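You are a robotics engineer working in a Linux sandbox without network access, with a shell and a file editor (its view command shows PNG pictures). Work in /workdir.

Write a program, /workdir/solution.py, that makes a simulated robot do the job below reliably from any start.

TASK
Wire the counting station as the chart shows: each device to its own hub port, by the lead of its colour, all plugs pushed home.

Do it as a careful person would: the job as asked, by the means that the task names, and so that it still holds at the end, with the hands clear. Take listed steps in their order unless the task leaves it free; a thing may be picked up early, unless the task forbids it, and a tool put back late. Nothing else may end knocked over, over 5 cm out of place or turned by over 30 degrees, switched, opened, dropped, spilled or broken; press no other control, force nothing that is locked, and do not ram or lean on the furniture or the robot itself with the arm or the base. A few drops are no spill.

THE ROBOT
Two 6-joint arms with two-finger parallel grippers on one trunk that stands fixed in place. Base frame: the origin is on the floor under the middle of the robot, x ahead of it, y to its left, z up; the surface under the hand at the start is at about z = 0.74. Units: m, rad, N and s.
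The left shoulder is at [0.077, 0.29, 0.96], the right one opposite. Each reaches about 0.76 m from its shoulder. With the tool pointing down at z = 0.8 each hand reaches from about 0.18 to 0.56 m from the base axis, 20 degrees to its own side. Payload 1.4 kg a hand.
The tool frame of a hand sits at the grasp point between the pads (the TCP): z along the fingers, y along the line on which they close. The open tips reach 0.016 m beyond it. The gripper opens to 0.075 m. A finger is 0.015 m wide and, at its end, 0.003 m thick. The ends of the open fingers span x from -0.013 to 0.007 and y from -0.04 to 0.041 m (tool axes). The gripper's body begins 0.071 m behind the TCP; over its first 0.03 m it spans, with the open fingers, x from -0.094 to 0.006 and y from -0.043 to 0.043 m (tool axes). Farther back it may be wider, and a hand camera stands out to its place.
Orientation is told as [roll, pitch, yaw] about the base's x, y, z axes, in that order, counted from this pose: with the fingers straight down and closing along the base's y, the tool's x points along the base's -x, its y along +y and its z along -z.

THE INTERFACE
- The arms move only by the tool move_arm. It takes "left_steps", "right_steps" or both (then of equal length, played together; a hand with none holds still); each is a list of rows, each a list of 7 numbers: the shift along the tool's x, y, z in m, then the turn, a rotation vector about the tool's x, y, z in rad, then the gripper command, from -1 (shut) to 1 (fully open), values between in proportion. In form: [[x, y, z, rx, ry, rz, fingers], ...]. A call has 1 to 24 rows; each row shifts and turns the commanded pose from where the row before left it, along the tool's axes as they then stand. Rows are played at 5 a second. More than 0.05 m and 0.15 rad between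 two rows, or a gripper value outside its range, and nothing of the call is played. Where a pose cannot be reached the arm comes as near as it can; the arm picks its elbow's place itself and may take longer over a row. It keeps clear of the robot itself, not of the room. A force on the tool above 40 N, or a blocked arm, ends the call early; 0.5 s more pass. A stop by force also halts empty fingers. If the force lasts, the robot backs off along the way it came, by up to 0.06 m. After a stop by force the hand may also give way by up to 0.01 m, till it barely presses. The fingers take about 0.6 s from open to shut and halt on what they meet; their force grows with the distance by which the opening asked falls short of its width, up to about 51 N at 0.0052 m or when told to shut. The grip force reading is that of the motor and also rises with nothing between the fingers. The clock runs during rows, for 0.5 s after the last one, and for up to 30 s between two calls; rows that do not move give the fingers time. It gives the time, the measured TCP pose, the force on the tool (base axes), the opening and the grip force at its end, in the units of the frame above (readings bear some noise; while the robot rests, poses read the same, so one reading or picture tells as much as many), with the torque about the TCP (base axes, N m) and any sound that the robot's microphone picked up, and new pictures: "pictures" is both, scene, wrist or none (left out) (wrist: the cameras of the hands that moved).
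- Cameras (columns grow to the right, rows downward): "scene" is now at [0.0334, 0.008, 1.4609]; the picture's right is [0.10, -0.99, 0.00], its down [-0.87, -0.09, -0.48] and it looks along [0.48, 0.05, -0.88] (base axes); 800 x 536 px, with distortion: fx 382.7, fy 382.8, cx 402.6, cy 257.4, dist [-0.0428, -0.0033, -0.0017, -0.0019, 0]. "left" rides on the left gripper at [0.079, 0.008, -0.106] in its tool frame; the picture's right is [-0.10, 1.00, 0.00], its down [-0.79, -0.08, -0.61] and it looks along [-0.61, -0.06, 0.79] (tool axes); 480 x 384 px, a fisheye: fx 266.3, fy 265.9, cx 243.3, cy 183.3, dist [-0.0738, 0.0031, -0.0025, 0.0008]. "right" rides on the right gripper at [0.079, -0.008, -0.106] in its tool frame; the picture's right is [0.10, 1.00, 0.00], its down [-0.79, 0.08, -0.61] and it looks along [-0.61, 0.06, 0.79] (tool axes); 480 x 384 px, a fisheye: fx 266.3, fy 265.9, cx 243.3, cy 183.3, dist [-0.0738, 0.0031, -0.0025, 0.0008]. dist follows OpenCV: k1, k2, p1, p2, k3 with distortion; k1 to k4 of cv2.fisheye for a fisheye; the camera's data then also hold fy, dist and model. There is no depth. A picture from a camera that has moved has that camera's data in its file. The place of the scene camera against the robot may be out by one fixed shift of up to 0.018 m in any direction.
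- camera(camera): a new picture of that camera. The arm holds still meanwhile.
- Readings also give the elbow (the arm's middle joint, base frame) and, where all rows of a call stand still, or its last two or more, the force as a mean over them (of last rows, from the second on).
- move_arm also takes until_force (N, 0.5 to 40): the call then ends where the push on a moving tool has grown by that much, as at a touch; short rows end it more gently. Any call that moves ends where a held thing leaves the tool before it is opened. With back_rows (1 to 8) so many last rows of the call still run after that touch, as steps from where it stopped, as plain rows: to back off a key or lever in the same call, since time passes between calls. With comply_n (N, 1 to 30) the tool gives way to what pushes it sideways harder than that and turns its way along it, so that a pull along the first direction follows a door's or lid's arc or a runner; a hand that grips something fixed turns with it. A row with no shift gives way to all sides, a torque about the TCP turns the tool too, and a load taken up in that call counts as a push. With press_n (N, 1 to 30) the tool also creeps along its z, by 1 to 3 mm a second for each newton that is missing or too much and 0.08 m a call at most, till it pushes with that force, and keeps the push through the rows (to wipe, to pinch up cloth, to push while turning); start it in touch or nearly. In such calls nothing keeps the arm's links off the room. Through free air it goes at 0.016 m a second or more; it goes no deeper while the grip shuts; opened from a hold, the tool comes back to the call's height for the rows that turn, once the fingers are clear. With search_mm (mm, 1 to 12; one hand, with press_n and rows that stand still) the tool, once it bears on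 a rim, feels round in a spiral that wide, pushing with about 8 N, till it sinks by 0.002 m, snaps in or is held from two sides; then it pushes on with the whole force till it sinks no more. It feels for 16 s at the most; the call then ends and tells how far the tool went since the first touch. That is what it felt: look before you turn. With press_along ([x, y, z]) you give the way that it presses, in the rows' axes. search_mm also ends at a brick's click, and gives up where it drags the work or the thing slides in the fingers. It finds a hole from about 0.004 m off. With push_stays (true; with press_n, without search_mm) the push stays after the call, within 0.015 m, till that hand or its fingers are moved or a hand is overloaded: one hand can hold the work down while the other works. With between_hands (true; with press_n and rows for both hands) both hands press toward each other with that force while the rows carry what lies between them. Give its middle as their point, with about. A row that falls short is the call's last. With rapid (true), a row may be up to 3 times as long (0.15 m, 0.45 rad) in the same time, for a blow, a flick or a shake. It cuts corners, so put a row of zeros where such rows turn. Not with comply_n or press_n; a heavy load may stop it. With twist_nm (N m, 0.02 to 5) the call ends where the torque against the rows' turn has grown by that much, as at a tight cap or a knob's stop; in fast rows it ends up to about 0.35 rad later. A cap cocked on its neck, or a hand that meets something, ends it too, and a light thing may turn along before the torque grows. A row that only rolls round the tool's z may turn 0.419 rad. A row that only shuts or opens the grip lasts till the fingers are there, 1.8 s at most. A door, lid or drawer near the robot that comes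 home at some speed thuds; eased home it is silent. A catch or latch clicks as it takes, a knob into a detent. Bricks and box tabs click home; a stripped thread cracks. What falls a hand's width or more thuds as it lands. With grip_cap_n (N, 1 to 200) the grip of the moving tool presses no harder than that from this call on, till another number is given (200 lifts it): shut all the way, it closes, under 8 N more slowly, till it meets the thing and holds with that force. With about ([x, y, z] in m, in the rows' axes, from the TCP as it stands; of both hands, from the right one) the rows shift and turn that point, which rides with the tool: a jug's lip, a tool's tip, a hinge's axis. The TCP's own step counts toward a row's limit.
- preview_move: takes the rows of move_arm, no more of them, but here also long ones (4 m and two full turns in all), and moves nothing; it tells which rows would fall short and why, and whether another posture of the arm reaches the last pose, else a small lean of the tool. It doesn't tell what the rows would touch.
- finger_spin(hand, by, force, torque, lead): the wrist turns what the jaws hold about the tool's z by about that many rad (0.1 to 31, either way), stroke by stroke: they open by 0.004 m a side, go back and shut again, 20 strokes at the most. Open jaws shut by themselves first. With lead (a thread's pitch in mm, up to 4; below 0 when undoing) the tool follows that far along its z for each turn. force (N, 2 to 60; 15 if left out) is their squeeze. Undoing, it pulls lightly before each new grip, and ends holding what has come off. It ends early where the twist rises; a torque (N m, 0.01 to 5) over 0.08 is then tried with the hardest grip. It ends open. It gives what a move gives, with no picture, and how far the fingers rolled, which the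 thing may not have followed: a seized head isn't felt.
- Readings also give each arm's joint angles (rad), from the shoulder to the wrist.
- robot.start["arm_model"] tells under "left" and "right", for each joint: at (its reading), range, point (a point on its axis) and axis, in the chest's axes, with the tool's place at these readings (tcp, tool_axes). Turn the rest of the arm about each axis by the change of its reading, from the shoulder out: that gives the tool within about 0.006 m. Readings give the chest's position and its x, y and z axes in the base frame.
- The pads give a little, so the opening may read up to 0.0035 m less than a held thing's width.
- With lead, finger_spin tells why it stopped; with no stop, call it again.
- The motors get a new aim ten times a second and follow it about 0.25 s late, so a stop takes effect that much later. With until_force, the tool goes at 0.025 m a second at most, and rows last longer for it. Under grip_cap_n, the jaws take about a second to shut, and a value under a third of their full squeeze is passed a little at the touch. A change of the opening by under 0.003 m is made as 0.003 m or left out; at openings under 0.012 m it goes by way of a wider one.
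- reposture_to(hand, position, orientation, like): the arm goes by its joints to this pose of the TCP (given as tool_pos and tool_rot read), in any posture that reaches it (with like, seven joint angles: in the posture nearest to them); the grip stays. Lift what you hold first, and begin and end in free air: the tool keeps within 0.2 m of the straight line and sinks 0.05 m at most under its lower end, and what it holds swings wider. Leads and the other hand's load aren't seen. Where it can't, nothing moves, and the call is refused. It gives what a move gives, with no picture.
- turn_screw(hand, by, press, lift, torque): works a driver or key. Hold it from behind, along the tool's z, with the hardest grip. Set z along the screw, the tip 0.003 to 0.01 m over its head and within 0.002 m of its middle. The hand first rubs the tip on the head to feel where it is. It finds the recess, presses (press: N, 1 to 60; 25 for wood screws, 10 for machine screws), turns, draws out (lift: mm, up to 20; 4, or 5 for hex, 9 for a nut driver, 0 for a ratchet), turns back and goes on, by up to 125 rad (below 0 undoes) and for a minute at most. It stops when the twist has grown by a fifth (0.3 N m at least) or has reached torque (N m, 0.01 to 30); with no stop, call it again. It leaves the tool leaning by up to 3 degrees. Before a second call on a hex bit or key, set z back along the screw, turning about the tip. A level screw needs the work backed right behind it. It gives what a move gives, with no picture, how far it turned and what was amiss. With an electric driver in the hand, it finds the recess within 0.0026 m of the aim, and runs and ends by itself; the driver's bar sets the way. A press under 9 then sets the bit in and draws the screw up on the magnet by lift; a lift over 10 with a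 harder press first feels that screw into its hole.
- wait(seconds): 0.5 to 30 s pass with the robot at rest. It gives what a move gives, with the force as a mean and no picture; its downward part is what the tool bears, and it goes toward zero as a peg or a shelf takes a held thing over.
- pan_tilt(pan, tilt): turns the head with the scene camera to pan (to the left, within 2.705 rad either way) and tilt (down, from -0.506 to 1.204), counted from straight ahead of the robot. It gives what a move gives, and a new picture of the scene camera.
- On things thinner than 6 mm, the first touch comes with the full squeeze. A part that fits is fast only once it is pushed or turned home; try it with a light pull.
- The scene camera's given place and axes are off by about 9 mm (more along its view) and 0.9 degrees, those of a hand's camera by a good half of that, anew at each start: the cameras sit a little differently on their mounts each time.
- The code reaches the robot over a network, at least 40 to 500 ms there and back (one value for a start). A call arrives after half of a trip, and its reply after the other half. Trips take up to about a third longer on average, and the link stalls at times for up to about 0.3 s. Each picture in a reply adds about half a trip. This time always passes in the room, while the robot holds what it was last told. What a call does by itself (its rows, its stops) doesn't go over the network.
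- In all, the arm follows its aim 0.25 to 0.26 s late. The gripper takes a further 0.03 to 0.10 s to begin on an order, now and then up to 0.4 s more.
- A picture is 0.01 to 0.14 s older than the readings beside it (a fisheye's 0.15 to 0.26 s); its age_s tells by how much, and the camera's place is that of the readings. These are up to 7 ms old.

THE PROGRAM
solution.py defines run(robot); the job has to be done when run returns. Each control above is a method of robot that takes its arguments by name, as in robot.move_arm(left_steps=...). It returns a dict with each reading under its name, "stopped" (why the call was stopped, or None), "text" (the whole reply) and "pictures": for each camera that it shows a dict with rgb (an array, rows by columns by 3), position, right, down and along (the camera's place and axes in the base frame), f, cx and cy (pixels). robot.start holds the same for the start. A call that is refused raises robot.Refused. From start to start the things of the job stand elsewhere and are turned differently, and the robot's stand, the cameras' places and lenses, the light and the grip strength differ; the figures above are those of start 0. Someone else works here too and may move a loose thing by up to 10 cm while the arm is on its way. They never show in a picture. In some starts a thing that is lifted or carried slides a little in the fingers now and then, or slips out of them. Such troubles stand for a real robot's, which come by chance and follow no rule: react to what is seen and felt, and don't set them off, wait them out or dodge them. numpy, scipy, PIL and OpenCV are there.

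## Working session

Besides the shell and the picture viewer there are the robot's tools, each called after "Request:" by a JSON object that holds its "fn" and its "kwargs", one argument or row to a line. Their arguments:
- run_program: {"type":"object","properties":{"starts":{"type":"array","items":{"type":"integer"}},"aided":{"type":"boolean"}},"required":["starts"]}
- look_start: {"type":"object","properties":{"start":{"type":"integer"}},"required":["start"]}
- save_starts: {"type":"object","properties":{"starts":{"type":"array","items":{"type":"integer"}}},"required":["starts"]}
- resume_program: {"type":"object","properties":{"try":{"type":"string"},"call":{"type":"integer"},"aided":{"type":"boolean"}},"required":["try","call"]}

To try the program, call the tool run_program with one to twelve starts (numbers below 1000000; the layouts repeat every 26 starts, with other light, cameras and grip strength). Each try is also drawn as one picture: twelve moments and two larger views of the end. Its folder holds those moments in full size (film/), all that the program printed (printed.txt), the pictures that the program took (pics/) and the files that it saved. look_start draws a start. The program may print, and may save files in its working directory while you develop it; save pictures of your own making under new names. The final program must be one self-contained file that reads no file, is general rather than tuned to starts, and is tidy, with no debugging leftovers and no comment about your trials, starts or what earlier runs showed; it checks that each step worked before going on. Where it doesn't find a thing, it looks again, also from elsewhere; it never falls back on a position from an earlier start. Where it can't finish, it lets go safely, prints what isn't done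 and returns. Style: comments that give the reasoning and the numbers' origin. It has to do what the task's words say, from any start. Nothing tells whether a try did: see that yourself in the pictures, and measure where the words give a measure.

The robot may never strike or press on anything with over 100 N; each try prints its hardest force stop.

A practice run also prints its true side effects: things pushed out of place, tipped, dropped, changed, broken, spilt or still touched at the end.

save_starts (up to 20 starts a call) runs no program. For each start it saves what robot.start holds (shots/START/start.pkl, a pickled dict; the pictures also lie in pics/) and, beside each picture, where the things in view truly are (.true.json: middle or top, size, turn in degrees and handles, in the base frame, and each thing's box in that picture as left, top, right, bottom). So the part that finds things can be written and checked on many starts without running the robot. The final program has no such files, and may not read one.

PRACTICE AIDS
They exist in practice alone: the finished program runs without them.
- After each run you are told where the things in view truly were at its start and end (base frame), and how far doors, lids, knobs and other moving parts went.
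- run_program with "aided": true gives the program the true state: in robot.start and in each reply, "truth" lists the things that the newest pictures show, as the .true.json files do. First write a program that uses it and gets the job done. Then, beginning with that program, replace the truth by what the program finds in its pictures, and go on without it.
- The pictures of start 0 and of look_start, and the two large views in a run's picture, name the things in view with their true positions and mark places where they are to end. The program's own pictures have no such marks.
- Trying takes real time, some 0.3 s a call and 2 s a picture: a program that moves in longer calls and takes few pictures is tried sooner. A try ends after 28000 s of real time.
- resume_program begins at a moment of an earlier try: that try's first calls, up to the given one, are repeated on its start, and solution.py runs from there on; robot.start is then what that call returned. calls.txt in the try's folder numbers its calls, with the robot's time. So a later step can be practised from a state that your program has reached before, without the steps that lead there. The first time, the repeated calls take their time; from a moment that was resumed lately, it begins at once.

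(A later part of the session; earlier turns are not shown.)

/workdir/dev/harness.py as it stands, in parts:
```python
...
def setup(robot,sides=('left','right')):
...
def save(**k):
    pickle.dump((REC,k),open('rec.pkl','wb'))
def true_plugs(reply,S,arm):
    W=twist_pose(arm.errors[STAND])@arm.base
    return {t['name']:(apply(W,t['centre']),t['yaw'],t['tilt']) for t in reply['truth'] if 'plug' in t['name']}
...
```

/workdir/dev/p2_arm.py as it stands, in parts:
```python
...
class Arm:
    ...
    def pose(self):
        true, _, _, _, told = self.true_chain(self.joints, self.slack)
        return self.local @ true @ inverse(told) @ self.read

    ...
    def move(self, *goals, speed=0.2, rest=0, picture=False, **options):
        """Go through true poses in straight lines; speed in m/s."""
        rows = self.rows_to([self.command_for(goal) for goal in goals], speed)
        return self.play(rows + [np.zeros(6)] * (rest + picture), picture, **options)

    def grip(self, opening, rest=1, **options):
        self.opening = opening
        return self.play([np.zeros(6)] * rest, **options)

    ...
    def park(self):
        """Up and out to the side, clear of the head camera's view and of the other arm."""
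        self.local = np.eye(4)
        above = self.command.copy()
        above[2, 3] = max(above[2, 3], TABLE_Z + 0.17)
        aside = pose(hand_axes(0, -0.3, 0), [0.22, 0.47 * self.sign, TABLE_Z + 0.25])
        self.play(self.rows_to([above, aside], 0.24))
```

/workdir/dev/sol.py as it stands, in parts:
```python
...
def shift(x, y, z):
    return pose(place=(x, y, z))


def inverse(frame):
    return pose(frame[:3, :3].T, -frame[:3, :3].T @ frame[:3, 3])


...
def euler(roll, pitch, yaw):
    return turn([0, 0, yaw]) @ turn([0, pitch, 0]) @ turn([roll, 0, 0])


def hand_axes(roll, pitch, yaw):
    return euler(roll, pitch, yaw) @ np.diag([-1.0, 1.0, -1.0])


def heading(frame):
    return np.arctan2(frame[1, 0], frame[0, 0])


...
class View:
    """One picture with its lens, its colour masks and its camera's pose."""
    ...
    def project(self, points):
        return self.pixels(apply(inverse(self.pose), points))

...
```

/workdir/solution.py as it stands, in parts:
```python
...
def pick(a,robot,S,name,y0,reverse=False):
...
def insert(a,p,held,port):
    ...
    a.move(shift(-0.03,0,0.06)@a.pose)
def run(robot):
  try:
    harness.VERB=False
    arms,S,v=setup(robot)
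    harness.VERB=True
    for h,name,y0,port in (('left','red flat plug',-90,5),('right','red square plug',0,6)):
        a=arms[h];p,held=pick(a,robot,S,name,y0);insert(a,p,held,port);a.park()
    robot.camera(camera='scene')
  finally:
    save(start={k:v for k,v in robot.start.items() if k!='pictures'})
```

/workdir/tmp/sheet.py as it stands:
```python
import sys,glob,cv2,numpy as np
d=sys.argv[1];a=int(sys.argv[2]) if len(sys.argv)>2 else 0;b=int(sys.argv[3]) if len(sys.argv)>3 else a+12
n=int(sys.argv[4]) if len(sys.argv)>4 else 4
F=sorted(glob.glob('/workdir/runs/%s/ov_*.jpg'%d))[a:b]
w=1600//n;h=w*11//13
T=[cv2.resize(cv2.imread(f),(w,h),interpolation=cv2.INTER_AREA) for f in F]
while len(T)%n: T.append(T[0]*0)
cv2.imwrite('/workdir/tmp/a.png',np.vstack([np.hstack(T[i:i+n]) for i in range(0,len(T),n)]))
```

```bash
cd /workdir; grep -v "^left_\|^right_\|^chest\|^head\|joints allow\|  look" runs/012_start3/printed.txt | cut -c1-250 | sed -n 18,110p; python3 tmp/sheet.py 012_start3 3 15 4
```

```text
held [-12.   -0.3  25.4] [ 179.1  -34.3 -179.4] 0.813285145084834
  53.4 l [-68.3 -31.5  49.6] [  0.4 -34.2   0.2] lag [0.8 1.5 1.3] F [-0.8  0.9 -0.1] w 0.0157 
held [-10.9  -0.7  24.7] [ 178.8  -35.1 -179.2] 0.811991836399255
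  55.7 l [-39.5 -66.8  50.2] [  0.8 -35.2   0.3] lag [-1.4 -1.1  2.2] F [-0.2  0.2  0.4] w 0.0157 
standoff [-8.9 -3.2  2.5]
  57.0 l [-45.4 -63.9  43.9] [  1.  -34.8  -0.2] lag [-1.  -0.2 -2.3] F [ 0.9 -2.1 -0.6] w 0.0157 
  59.8 l [-33.  -65.4  47.9] [  1.  -34.8  -0.1] lag [-9.9 -0.  -1.5] F [-2.3 -0.2  0.8] w 0.0157 
peck 0 [-0.1  1.9 -0.6] [ -9.1 -64.1  33.4] [0.1 0.4 0. ]
  61.1 l [-43.5 -61.4  42.3] [  1.4 -34.7   0.1] lag [-0.9  1.8 -4.3] F [-0.1  0.5  0.5] w 0.0157 
  63.6 l [-32.2 -65.2  45.3] [  1.3 -34.8  -0.2] lag [-8.8  1.9 -4.5] F [-1.1  0.3 -0.3] w 0.0157 
peck 1 [-0.1  0.8 -3. ] [ -9.1 -65.2  31. ] [ 0.3  0.4 -0.1]
  65.1 l [-42.  -60.5  45. ] [  1.5 -34.5   0.1] lag [ 0.6  3.2 -3.6] F [-0.3  1.  -0.1] w 0.0157 
  67.6 l [-31.9 -67.3  52.2] [  1.1 -35.   -0.2] lag [-8.5  0.3  0.2] F [-1.3  0.  -0.2] w 0.0157 
peck 2 [ 0.1 -1.9  4.4] [ -8.9 -67.9  38.5] [ 0.   0.2 -0.2]
  69.1 l [-43.9 -60.1  41.7] [  1.6 -34.7   0.1] lag [-1.3  2.3 -3.8] F [-0.3  1.4 -0.7] w 0.0157 
  71.7 l [-31.7 -65.7  48.3] [  1.4 -35.1  -0.5] lag [-8.2  0.8 -0.5] F [-1.6  0.9  0.6] w 0.0157 
peck 3 [ 0.8 -0.2  0.2] [ -8.2 -66.1  34.2] [ 0.3  0.1 -0.3]
  73.2 l [-30.5 -65.7  48.2] [  1.2 -35.1  -0.2] lag [-14.7  -0.4  -4. ] F [-3.8 -0.3  0.5] w 0.0157 
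push 2 [ 1.2  0.2 -0.1] [ -7.8 -65.8  33.9] [ 0.2  0.2 -0.2]
  74.7 l [-29.6 -65.7  48.1] [  1.  -35.2  -0.1] lag [-23.    0.2  -9.4] F [-4.1 -0.1  1.3] w 0.0157 
push 3.5 [ 1.8 -0.2  0. ] [ -7.2 -66.2  34.1] [ 0.   0.  -0.2]
  76.2 l [-29.5 -66.   48.2] [  0.9 -35.2   0. ] lag [-31.9   0.4 -14.8] F [-6.3  1.3 -0.3] w 0.0157 
push 5 [ 2.2 -0.2  0. ] [ -6.8 -66.2  34. ] [-0.  -0.  -0.2]
  77.5 l [-29.4 -65.7  47.8] [  1.2 -34.6  -0.5] lag [-36.8   0.7 -15.4] F [-8.2  2.5  1.6] w 0.0157 
push 5 [ 2.6 -0.3 -0.1] [ -6.4 -66.3  34. ] [ 0.1  0.5 -0.4]
  78.8 l [-28.9 -65.7  48.3] [  1.1 -34.6  -0.4] lag [-42.4   0.8 -18.7] F [-9.3  1.7  0.1] w 0.0157 
push 6 [ 2.7 -0.2 -0.2] [ -6.3 -66.2  33.9] [ 0.2  0.6 -0.5]
  80.4 l [-26.9 -65.8  48.6] [  0.8 -34.7  -0.2] lag [-57.9   0.5 -30.6] F [-10.8   0.7   0.2] w 0.0157 
push 9 [ 4.2  0.  -0.3] [ -4.8 -65.9  33.8] [ 0.   0.7 -0.5]
  82.1 l [-26.4 -65.7  48.2] [  0.7 -34.6  -0.1] lag [-74.5  -0.6 -44.1] F [-12.7   0.4  -0.9] w 0.0157 
push 12 [ 4.4 -0.1 -0.7] [ -4.6 -66.1  33.4] [-0.1  0.8 -0.4]
  84.5 l [-27.  -64.7  47. ] [  0.5 -34.2  -0.2] lag [-96.6  -2.8 -64.1] F [-0.2  0.3 -1.2] w 0.0157 stopped in row 5 (left hand): the arm was blocked; the commanded pose is now the measured one heard=snap stops so far=1 stopped in row 5 (left hand)=
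push 16 [ 9.1  0.  -0.4] [  0.1 -65.9  33.7] [-0.7  0.4 -0.1]
  89.7 l [-22.7 -65.2  47.7] [ -0.9 -35.    1.2] lag [-113.4   -7.   -82.7] F [-0.3  1.2  0.2] w 0.0157 stopped in row 19 (left hand): the arm was blocked; the commanded pose is now the measured one stops so far=2 stopped in row 19 (left hand)=the ar
push 20 [ 9.1  0.1 -0.2] [  0.1 -65.9  33.8] [-1.5  0.1  0. ]
  95.7 l [-22.7 -65.1  48.3] [ -0.8 -34.9   1. ] lag [-132.5  -13.1 -102.9] F [-0.4 -0.1 -1.9] w 0.0157 stopped in row 23 (left hand): the arm was blocked; the commanded pose is now the measured one stops so far=3 stopped in row 23 (left hand)=the ar
push 24 [9.  0.2 0.3] [  0.  -65.8  34.3] [-1.3  0.2 -0.1]
  97.0 l [-21.7 -63.8  47.7] [  0.5 -35.7   0.5] lag [-0.5 -2.   1.9] F [-2.   1.9  0.8] w 0.0157  stops so far=3
push 0 [ 9.2 -0.1  0.3] [  0.2 -66.   34.3] [-0.9 -0.3 -0.1]
  98.7 l [-25.6 -67.4  48. ] [  0.9 -35.5   0.1] lag [16.3 -5.9 11.4] F [ 0.4 -0.4  1.5] w 0.0157  stops so far=3
push -3 [8.9 0.  0.7] [ -0.1 -66.   34.6] [-0.2 -0.5  0.4]
  100.4 l [-22.5 -65.6  48.3] [  0.9 -36.    0.4] lag [ 1.4 -0.9  2.6] F [-1.9  1.3  0.4] w 0.0157  stops so far=3
push 0 [9.  0.1 0.6] [ -0.  -65.9  34.5] [ 0.1 -0.7  0.1]
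  101.7 l [-21.7 -65.6  47.1] [  1.3 -36.5   0.3] lag [ 3.1 -0.8  1.5] F [-0.4  0.1  0.8] w 0.0246  left_mean force=[-0.51, 0.34, 0.47] right_mean force=[-0.04, 0.04, -0.05] stops so far=3
  103.6 l [-26.1 -64.8  72.5] [  1.5 -38.1   1.1] lag [ 5.  -0.2 -4.6] F [-0.3 -0.3 -0.4] w 0.0246  stops so far=3
  104.9 l [-50.5 -67.2 130.8] [  1.1 -40.3   2.3] lag [ 5.  -3.1 -1.7] F [-0.2 -0.1 -0.2] w 0.0246  stops so far=3
  108.2 l [-252.2  461.4  247.1] [  2.9 -21.1  -2. ] lag [-9.9 -7.7 -8.2] F [-0.2 -0.2 -1.3] w 0.0246  stops so far=3
  112.5 r [-39.  -32.1  52.4] [ -0.1 -34.3  50. ] lag [ 3.5 -2.6  5.5] F [0.2 0.7 1.1] w 0.0273  stops so far=3
plug [-33.6 -16.8   5.2] [ 0.   0.3 50.6] 0.7872129240626295
  113.8 r [-46.1 -35.8  32.1] [ -0.  -34.3  50.3] lag [ 3.9 -2.1  3.2] F [-1.1  0.7  0.4] w 0.0273  stops so far=3
  114.8 r [-47.  -36.6  30.4] [ -0.1 -34.5  50.4] lag [ 4.2 -2.1  3.9] F [0.5 0.5 0.4] w 0.0273  stops so far=3
  115.8 r [-48.4 -36.9  28.2] [ -0.1 -34.1  50.6] lag [ 3.9 -3.   2.7] F [ 1.3  0.1 -0.5] w 0.0273  stops so far=3
plug [-33.2 -16.6   4.8] [ 0.   0.7 49.8] 0.6525182102152454
G [-48.6 -34.9  17. ] [  0.  -34.4  49.8]
  117.4 r [-47.1 -36.7  19.8] [ -0.2 -34.2  50.3] lag [ 2.2 -2.9  4.8] F [-0.9 -0.3  2. ] w 0.0273  stops so far=3
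plug [-33.  -16.1   4.6] [ 0.1  0.8 50.1] 0.6895401691365621
  119.3 r [-46.5 -35.2  20.6] [ -0.1 -34.6  50. ] lag [ 3.  -1.9  5.1] F [-0.  -0.5  0.5] w 0.0137  left_mean force=[-0.08, -0.3, -0.45] right_mean force=[-0.65, -0.26, 0.85] stops so far=3
held [-10.1   2.   26.4] [-179.7  -35.4  179.8]
  120.6 r [-49.1 -37.6  42.9] [  0.2 -33.8  49.9] lag [ 0.1 -3.4 -4.2] F [-0.5 -0.4 -1.2] w 0.0137  stops so far=3
held [-10.6   0.5  25.8] [179.8 -35.4 178.9] 0.7645700151539473
  123.7 r [ -68.5 -200.    47.7] [  0.6 -34.9  -0.7] lag [ 0.1 -1.6 -1.2] F [ 0.3  0.8 -0.7] w 0.0137  heard=pop stops so far=3
held [-10.7   0.6  26.1] [179.8 -35.9 179.1] 0.7513583012220822
  126.0 r [ -41.7 -168.3   50.2] [  0.7 -35.9  -1.6] lag [ 0.5 -0.9  1.4] F [-0.2  0.3  0. ] w 0.0137  stops so far=3
standoff [-4.9 -1.5  1.7]
  127.1 r [ -46.2 -167.2   48.3] [  0.6 -35.7  -1.5] lag [ 2.8 -2.7  0.7] F [ 1.2 -0.6 -1. ] w 0.0137  stops so far=3
  129.9 r [ -34.3 -163.6   49.1] [  1.  -35.5  -1. ] lag [-7.8 -2.  -3.1] F [-2.4  0.1  1.4] w 0.0137  stops so far=3
peck 0 [ 2.9  0.5 -0.3] [ -10.1 -164.6   33.8] [-0.   0.4  0.1]
  131.4 r [ -33.5 -165.3   49.1] [  0.9 -35.6  -1.1] lag [-14.7  -3.2  -7.8] F [-1.4  0.6  0.7] w 0.0137  stops so far=3
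push 2 [ 3.1  0.5 -0.2] [  -9.9 -164.6   33.9] [-0.   0.4  0.2]
  132.9 r [ -32.8 -165.5   49.1] [  1.1 -35.6  -1.1] lag [-24.1  -5.1 -15.2] F [-3.6  0.3  0.6] w 0.0137  stops so far=3
push 3.5 [ 3.8  0.5 -0.3] [  -9.2 -164.6   33.8] [0.2 0.4 0.2]
  134.3 r [ -32.6 -165.2   49. ] [  1.3 -35.6  -1.4] lag [-33.9  -6.4 -23.2] F [-6.6 -0.2  0. ] w 0.0137  stops so far=3
push 5 [ 3.9  0.6 -0.3] [  -9.1 -164.5   33.8] [0.3 0.4 0.2]
  135.8 r [ -28.6 -165.2   48.9] [  0.5 -35.   -0.6] lag [-39.1  -6.  -23.9] F [-9.  -0.1  2.9] w 0.0137  stops so far=3
push 5 [ 7.9  0.7 -0.4] [  -5.1 -164.5   33.8] [-0.3  0.9  0.4]
  137.4 r [ -28.4 -165.1   49.4] [  0.5 -34.8  -0.7] lag [-45.4  -6.8 -28.9] F [-7.9 -0.2  2.7] w 0.0137  stops so far=3
push 6 [ 8.   0.7 -0.4] [  -5.  -164.5   33.9] [-0.3  1.3  0.3]
  139.3 r [ -26.9 -165.2   49.5] [  0.7 -34.9  -0.9] lag [-62.8  -9.1 -46.5] F [-11.    0.5   1.8] w 0.0137  stops so far=3
push 9 [ 9.   0.7 -0.6] [  -4.  -164.5   33.7] [-0.2  1.2  0.4]
  141.3 r [ -26.4 -165.4   49.1] [  0.9 -35.   -0.9] lag [-79.8 -10.6 -66. ] F [-13.8   0.9   2.9] w 0.0137  stops so far=3
push 12 [ 9.1  0.6 -0.4] [  -3.9 -164.6   33.8] [-0.1  1.1  0.4]
  143.9 r [ -27.1 -164.5   47.4] [  1.2 -34.8  -0.8] lag [-101.5  -10.4  -95.3] F [ 0.9  0.7 -0.3] w 0.0137 stopped in row 6 (right hand): the arm was blocked; the commanded pose is now the measured one heard=snap stops so far=4 stopped in row 6 (rig
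push 16 [13.6  0.6 -0.5] [   0.6 -164.5   33.6] [0.4 0.5 0.1]
  149.9 r [ -23.1 -166.1   48.3] [  1.9 -36.7  -2. ] lag [-117.9  -11.2 -123.2] F [ 2.2  0.1 -3.4] w 0.0137 stopped in row 23 (right hand): the arm was blocked; the commanded pose is now the measured one stops so far=5 stopped in row 23 (right hand)=
push 20 [13.7  0.5 -0.3] [   0.7 -164.6   33.6] [ 0.7 -0.7 -0. ]
  156.1 r [ -23.8 -164.7   48.3] [  2.3 -37.1  -2. ] lag [-123.8   -8.9 -142.3] F [ 2.3  0.7 -4.5] w 0.0137 stopped in row 24 (right hand): the arm was blocked; the commanded pose is now the measured one stops so far=6 stopped in row 24 (right hand)=
Traceback (most recent call last):
  File "solution.py", line 59, in run
    a=arms[h];p,held=pick(a,robot,S,name,y0);insert(a,p,held,port);a.park()
```

View /workdir/tmp/a.png

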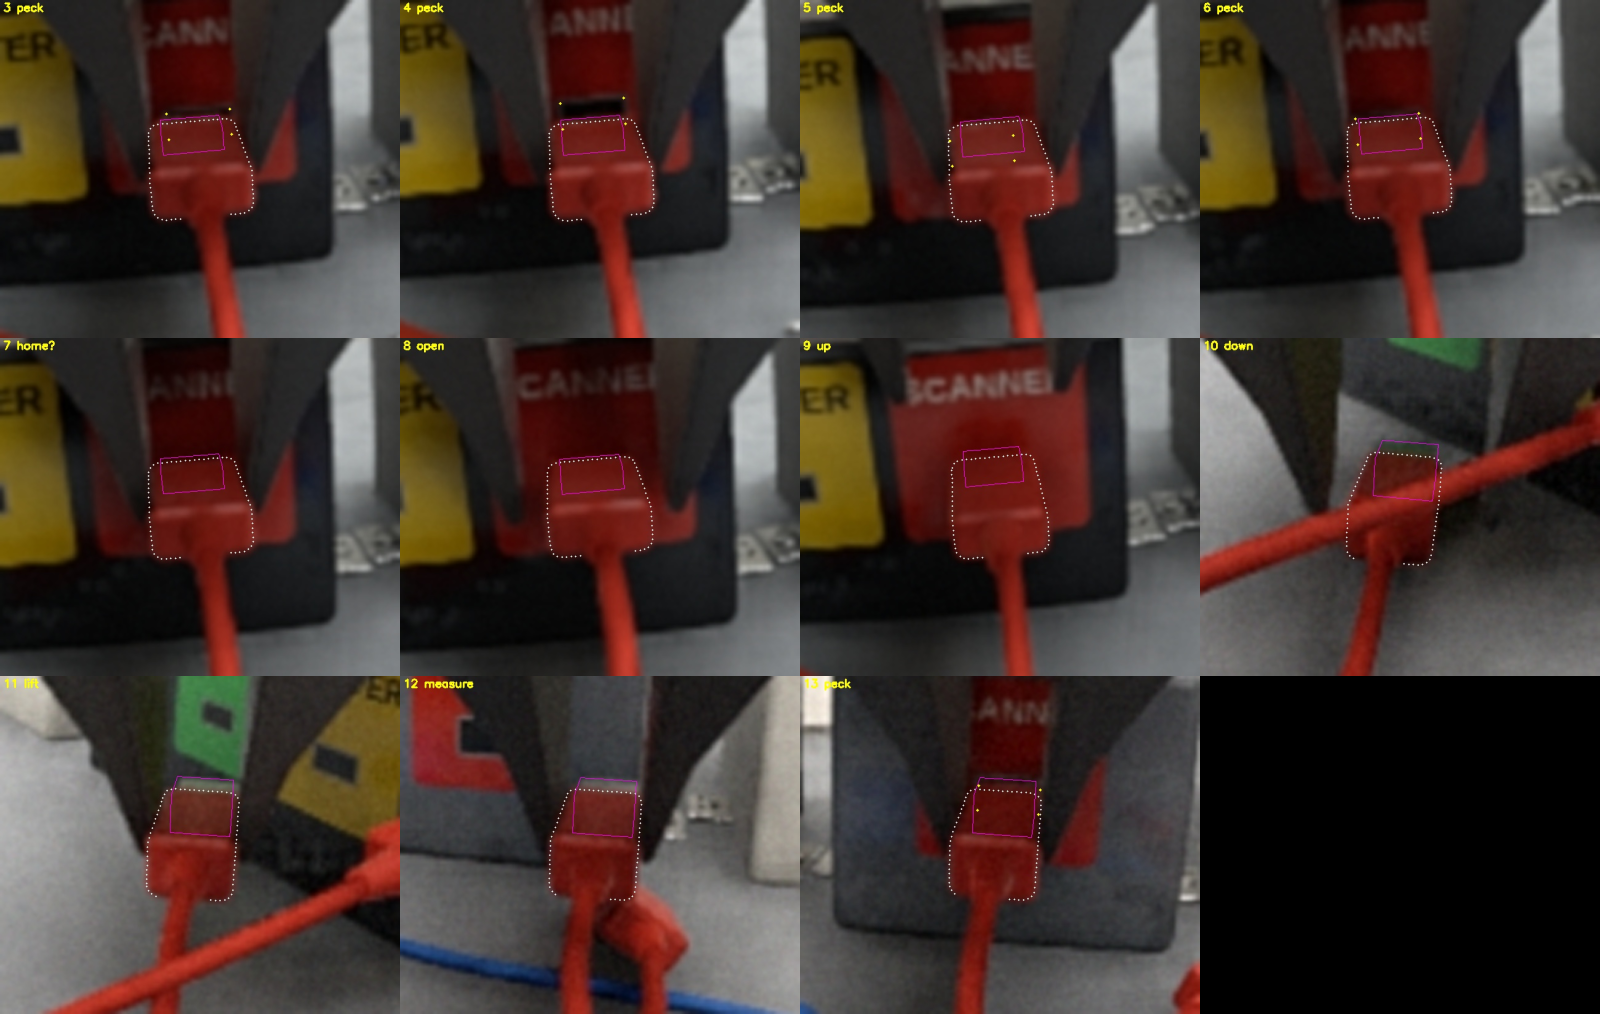

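```bash
cd /workdir; cp solution.py tmp/exp_insert.py; python3 - <<'EOF'
s=open('solution.py').read()
s=s[:s.index('def run(robot):')]+'''
def run(robot):
  try:
    harness.VERB=False
    arms,S,v=setup(robot)
    a,b=arms['left'],arms['right']
    p,held=pick(a,robot,S,'red square plug',-90);H=inverse(held)
    b.move(pose(hand_axes(0,-.5,1.2),[-.12,-.22,.16]))
    c=p.frame[:3,3].copy();c[2]=0;y0=heading(p.frame);n=[0]
    def go(d,yaw,tag):
        a.move(pose(euler(0,0,yaw),c+d)@H,speed=0.1)
        r=robot.camera(camera='scene');r2=robot.camera(camera='right')
        print(tag,{k[4:]:((x[0]*1000).round().tolist(),x[1],x[2]) for q in (r,r2) for k,x in true_plugs(q,S,a).items() if 'red' in k})
        A=r['pictures']['scene']['rgb'][215:385,230:500];B=r2['pictures']['right']['rgb'][::-1,::-1][40:380,60:420]
        im=np.hstack([cv2.resize(A,None,fx=2,fy=2),B]);cv2.putText(im,tag,(5,18),0,0.6,(255,255,0),2);cv2.imwrite('c_%02d.jpg'%n[0],im[:,:,::-1]);n[0]+=1
    for z in (0.04,0.08,0.13,0.18): go([0,0,z],y0,'z %g'%z)
    go([0,0,0.02],y0,'down')
    go([-0.04,0.10,0.02],y0,'back')
    go([-0.04,0.10,0.02],y0+0.8,'turn')
    go([-0.04,0.10,0.02],y0+1.6,'turn')
    go([-0.04,0.0,0.02],y0+1.6,'right')
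    go([-0.04,-0.1,0.02],y0+1.6,'right')
    go([-0.04,-0.1,0.007],y0+1.6,'put')
    a.grip(0.03,rest=3);a.move(shift(0,0,0.08)@a.pose);a.park()
    r=robot.camera(camera='scene');print(true_plugs(r,S,a))
    A=r['pictures']['scene']['rgb'][215:385,230:500];cv2.imwrite('c_99.jpg',np.hstack([cv2.resize(A,None,fx=2,fy=2),np.zeros((340,360,3),np.uint8)])[:,:,::-1])
  finally:
    save(start={k:v for k,v in robot.start.items() if k!='pictures'})
'''
open('solution.py','w').write(s)
EOF
```

```text
(no output)
```

Request:
{"fn": "run_program", "kwargs": {
  "starts": [3],
  "aided": true
}}

```text
start 3: the program crashed; ended at 69 s after 47 calls; force stops 0; side effects: count red lead b is still touched; picture: runs/013_start3/film.png
truly, at the start (base frame, m): green lead middle [0.515, 0.461, 0.742]; green flat plug middle [0.387, 0.405, 0.745], turned 104.0 degrees; green barrel plug middle [0.376, 0.452, 0.745], turned 104.0 degrees; blue lead middle [0.372, -0.198, 0.742]; blue flat plug middle [0.365, -0.103, 0.745], turned -10.0 degrees; blue jack plug middle [0.413, -0.11, 0.745], turned -10.0 degrees; red lead middle [0.398, 0.213, 0.742]; red flat plug middle [0.415, 0.123, 0.745], turned 176.0 degrees; red square plug middle [0.367, 0.125, 0.746], turned 176.0 degrees; yellow lead middle [0.55, -0.385, 0.742]; yellow flat plug middle [0.436, -0.454, 0.745], turned 111.0 degrees; yellow slim plug middle [0.42, -0.409, 0.744], turned 111.0 degrees; blank block middle [0.378, -0.591, 0.75], turned -13.0 degrees; figure five block middle [0.436, -0.591, 0.752], turned -84.0 degrees; letter f block middle [0.376, -0.649, 0.752], turned -78.0 degrees; letter r block middle [0.439, -0.644, 0.752], turned -76.0 degrees
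truly, at the end (base frame, m): green lead middle [0.515, 0.461, 0.742]; green flat plug middle [0.387, 0.405, 0.745], turned 104.0 degrees; blue lead middle [0.372, -0.198, 0.742]; blue flat plug middle [0.365, -0.103, 0.745], turned -10.0 degrees; blue jack plug middle [0.413, -0.11, 0.745], turned -10.0 degrees; red lead middle [0.273, 0.287, 0.745]; red flat plug middle [0.36, 0.235, 0.745], turned -133.0 degrees; red square plug middle [0.311, 0.218, 0.759], turned -115.0 degrees; yellow lead middle [0.55, -0.385, 0.742]; yellow flat plug middle [0.436, -0.454, 0.745], turned 111.0 degrees; yellow slim plug middle [0.42, -0.409, 0.744], turned 111.0 degrees; blank block middle [0.378, -0.591, 0.75], turned -13.0 degrees; figure five block middle [0.436, -0.591, 0.752], turned -84.0 degrees
tips [[[315.6, 162.4]], [[175.3, 172.8], [175.6, 173.0]]] None
[-0.1  -0.   -0.42 -2.79 -0.44 -1.59  0.    0.92  0.22  1.49  5.77 -0.06  0.13] [-1.3 -4.7 -1.5  2.2 -2.  -1.   0.3 -4.3  2.1  6.4  0.1  3.3]
tips [[[314.1, 165.5], [314.2, 165.6]], [[176.3, 153.3], [176.6, 153.8]]] [[314.13998603 165.56020395]
 [176.47546769 153.54245578]]
[ 0.12 -0.36  0.24  0.12  2.77  0.39  0.    1.69  0.22  4.79  5.25 -0.    0.15] [-1.  -1.4 -3.   2.1  1.7 -2.7 12.4  1.7  5.5 -1.6  0.7  5.3]
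plug [-95.3 102.7   5.9] [ -0.1  -0.2 -94. ] 0.9401463799805703
plug [-95.8 102.    6. ] [ -0.4  -0.6 -93.9] 0.9061075133533705
G [-94.2 125.9  17. ] [  0.  -34.4 -93.9]
plug [-95.8 101.1   5.7] [ -0.6  -0.8 -93.5] 0.8524474388726926
held [-14.3  -1.5  23.8] [179.1 -33.7 179.9]
held [-14.    0.3  22.4] [-178.9  -32.6  179.5] 0.7209268159282656
z 0.04 {'flat plug': ([-58.0, 113.0, 9.0], 176.0, 90), 'square plug': ([-111.0, 117.0, 42.0], 176.0, 90)}
z 0.08 {'flat plug': ([-58.0, 112.0, 10.0], -180.0, 90), 'square plug': ([-112.0, 117.0, 80.0], 176.0, 90)}
z 0.13 {'flat plug': ([-57.0, 109.0, 15.0], -173.0, 73), 'square plug': ([-114.0, 116.0, 129.0], 176.0, 89)}
z 0.18 {'flat plug': ([-56.0, 110.0, 19.0], -137.0, 64), 'square plug': ([-113.0, 116.0, 178.0], 176.0, 89)}
down {'flat plug': ([-63.0, 115.0, 9.0], -178.0, 90), 'square plug': ([-110.0, 115.0, 27.0], 176.0, 90)}
back {'flat plug': ([-71.0, 160.0, 9.0], 176.0, 90), 'square plug': ([-149.0, 213.0, 21.0], 175.0, 89)}
turn {'flat plug': ([-98.0, 212.0, 9.0], -152.0, 90), 'square plug': ([-162.0, 213.0, 21.0], -139.0, 90)}
Traceback (most recent call last):
  File "solution.py", line 72, in run
    go([-0.04,0.10,0.02],y0+1.6,'turn')
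    ~~^^^^^^^^^^^^^^^^^^^^^^^^^^^^^^^^^
  File "solution.py", line 63, in go
    a.move(pose(euler(0,0,yaw),c+d)@H,speed=0.1)
    ~~~~~~^^^^^^^^^^^^^^^^^^^^^^^^^^^^^^^^^^^^^^
  File "/workdir/dev/sol.py", line 532, in move
    return self.play(rows + [np.zeros(6)] * (rest + picture), picture, **options)
           ~~~~~~~~~^^^^^^^^^^^^^^^^^^^^^^^^^^^^^^^^^^^^^^^^^^^^^^^^^^^^^^^^^^^^^
  File "/workdir/dev/sol.py", line 502, in play
    raise Trouble(f"the {self.side} arm fell short")
sol.Trouble: the left arm fell short
```

```bash
cd /workdir; python3 - <<'EOF'
import cv2,glob,numpy as np
T=[cv2.imread(f) for f in sorted(glob.glob('runs/013_start3/c_*.jpg'))]
while len(T)%2: T.append(T[0]*0)
cv2.imwrite('tmp/a.png',np.vstack([np.hstack(T[i:i+2]) for i in range(0,len(T),2)]))
EOF
```

```text
(no output)
```

View /workdir/tmp/a.png

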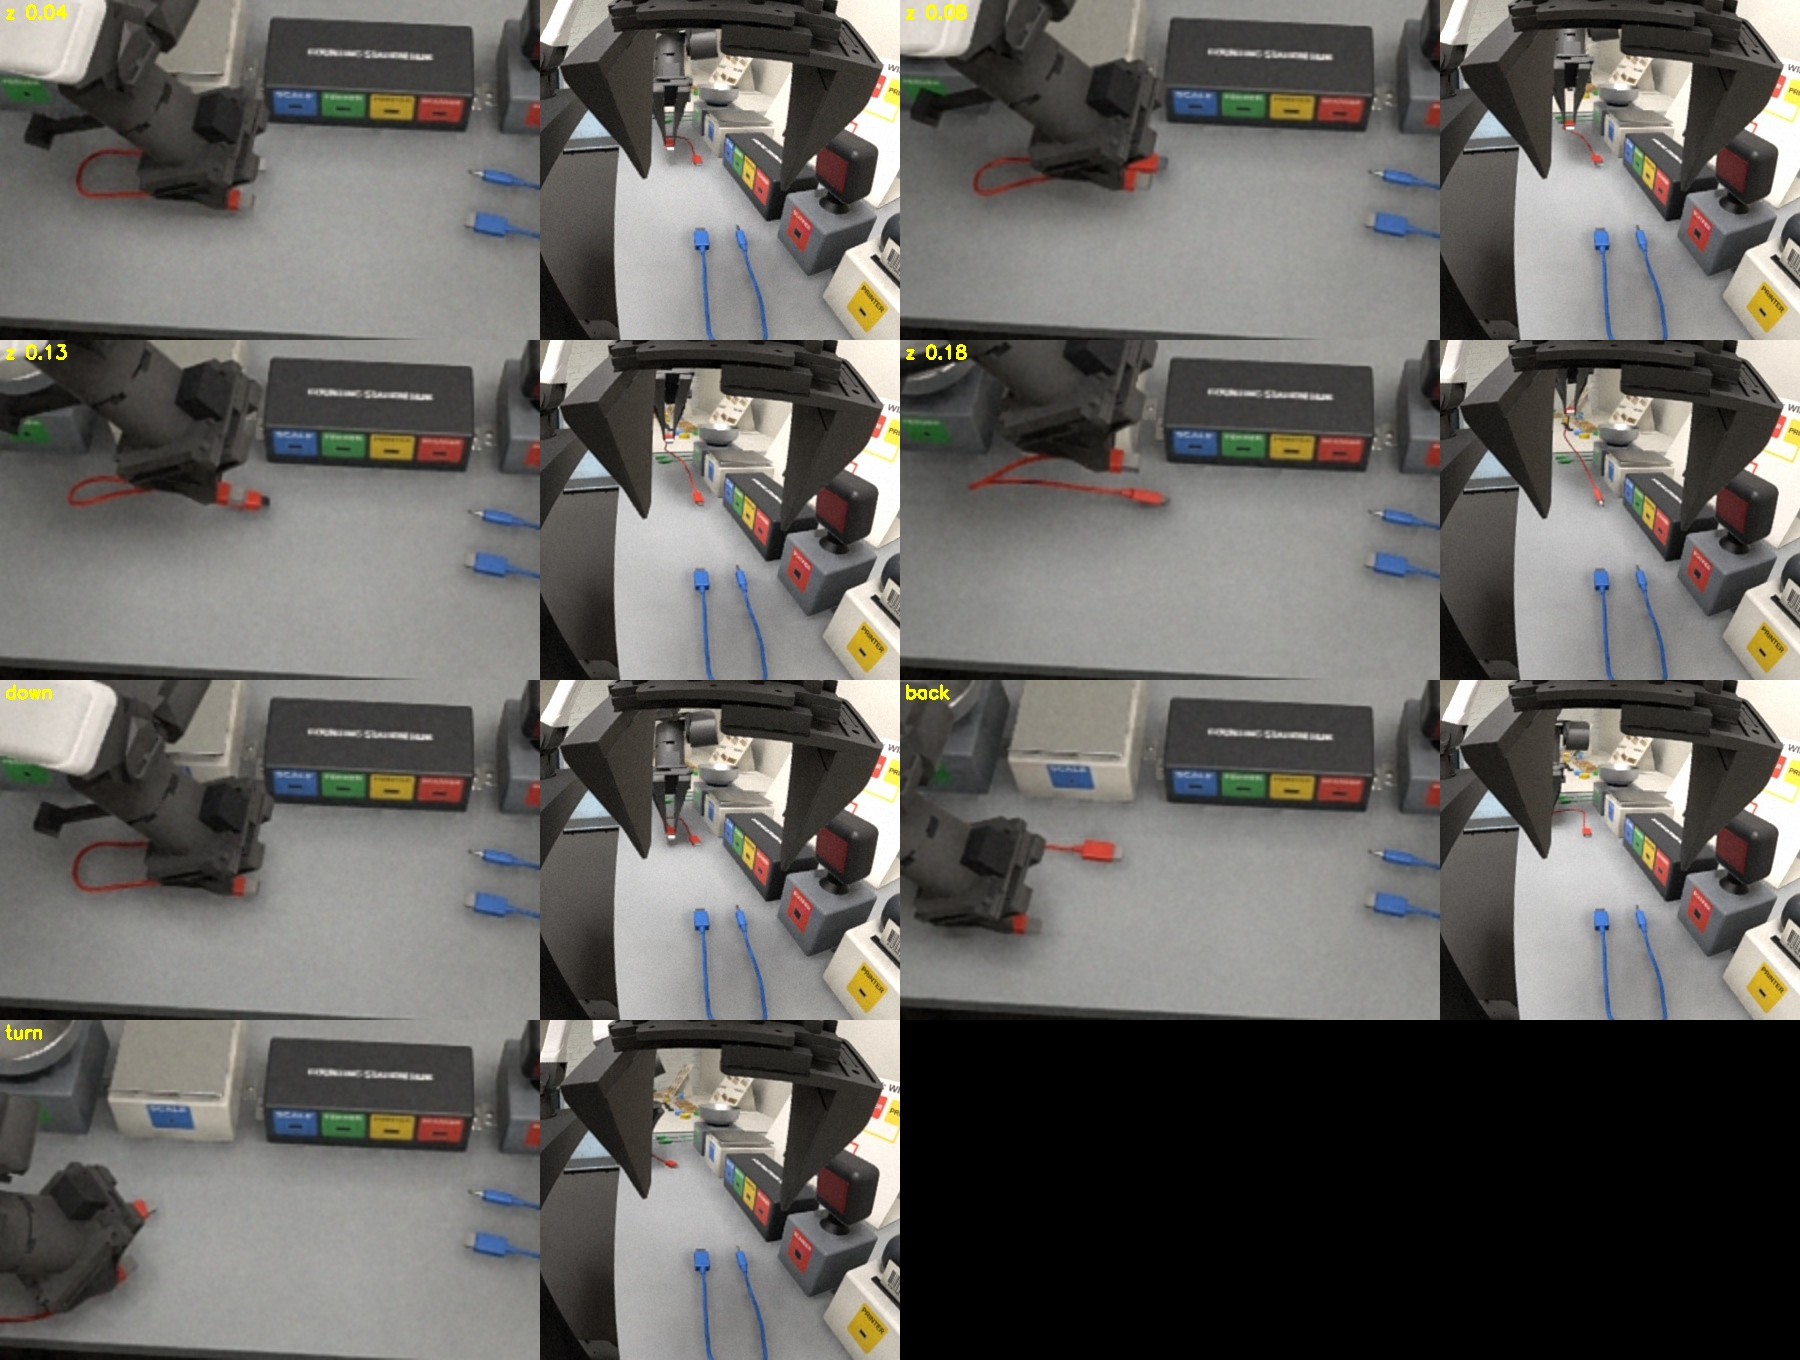

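```bash
cd /workdir; cat > tmp/boxes.py <<'EOF'
import sys,pickle; sys.path.insert(0,'/workdir/dev')
from sol import *
B=[(0,.10,.267,.367,.065),(-.003,.105,.262,.372,.118),(0,.11,.125,.236,.075),(0,.07,-.09,.09,.066),(0,.07,-.204,-.126,.065),(.012,.058,-.19,-.14,.135),(0,.11,-.344,-.237,.065),(.035,.11,-.34,-.24,.105)]
REC,k=pickle.load(open('runs/009_start3/rec.pkl','rb'))
R2,k=pickle.load(open('runs/005_start3/rec.pkl','rb'))
L=[r for r in REC if r['kind']=='look'];N=[r for r in R2 if 'name' in r]
T=[]
for r in (L[0],L[1],L[3],L[5],L[6],L[8]):
    v=View(r['pic']);v.pose=r['pose'];Z=1.6
    im=cv2.resize((255*(r['pic']['rgb']/255.)**0.7).astype(np.uint8)[:,:,::-1],None,fx=Z,fy=Z,interpolation=cv2.INTER_CUBIC)
    for x0,x1,y0,y1,z in B:
        C=np.array([[x0,y0,0],[x0,y0,z],[x0,y1,z],[x0,y1,0],[x0,y1,z],[x1,y1,z],[x1,y1,0],[x1,y1,z],[x1,y0,z],[x1,y0,0],[x1,y0,z],[x0,y0,z]])
        P=np.concatenate([np.linspace(a,b,8) for a,b in zip(C,C[1:])])
        cv2.polylines(im,[np.round((v.project(P)+.5)*Z-.5).astype(np.int32)],False,(255,0,255),1)
    T.append(im[::-1,::-1][40:520])
cv2.imwrite('tmp/a.png',np.vstack([np.hstack(T[i:i+2]) for i in (0,2,4)]))
EOF
python3 tmp/boxes.py
```

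```text
(no output)
```

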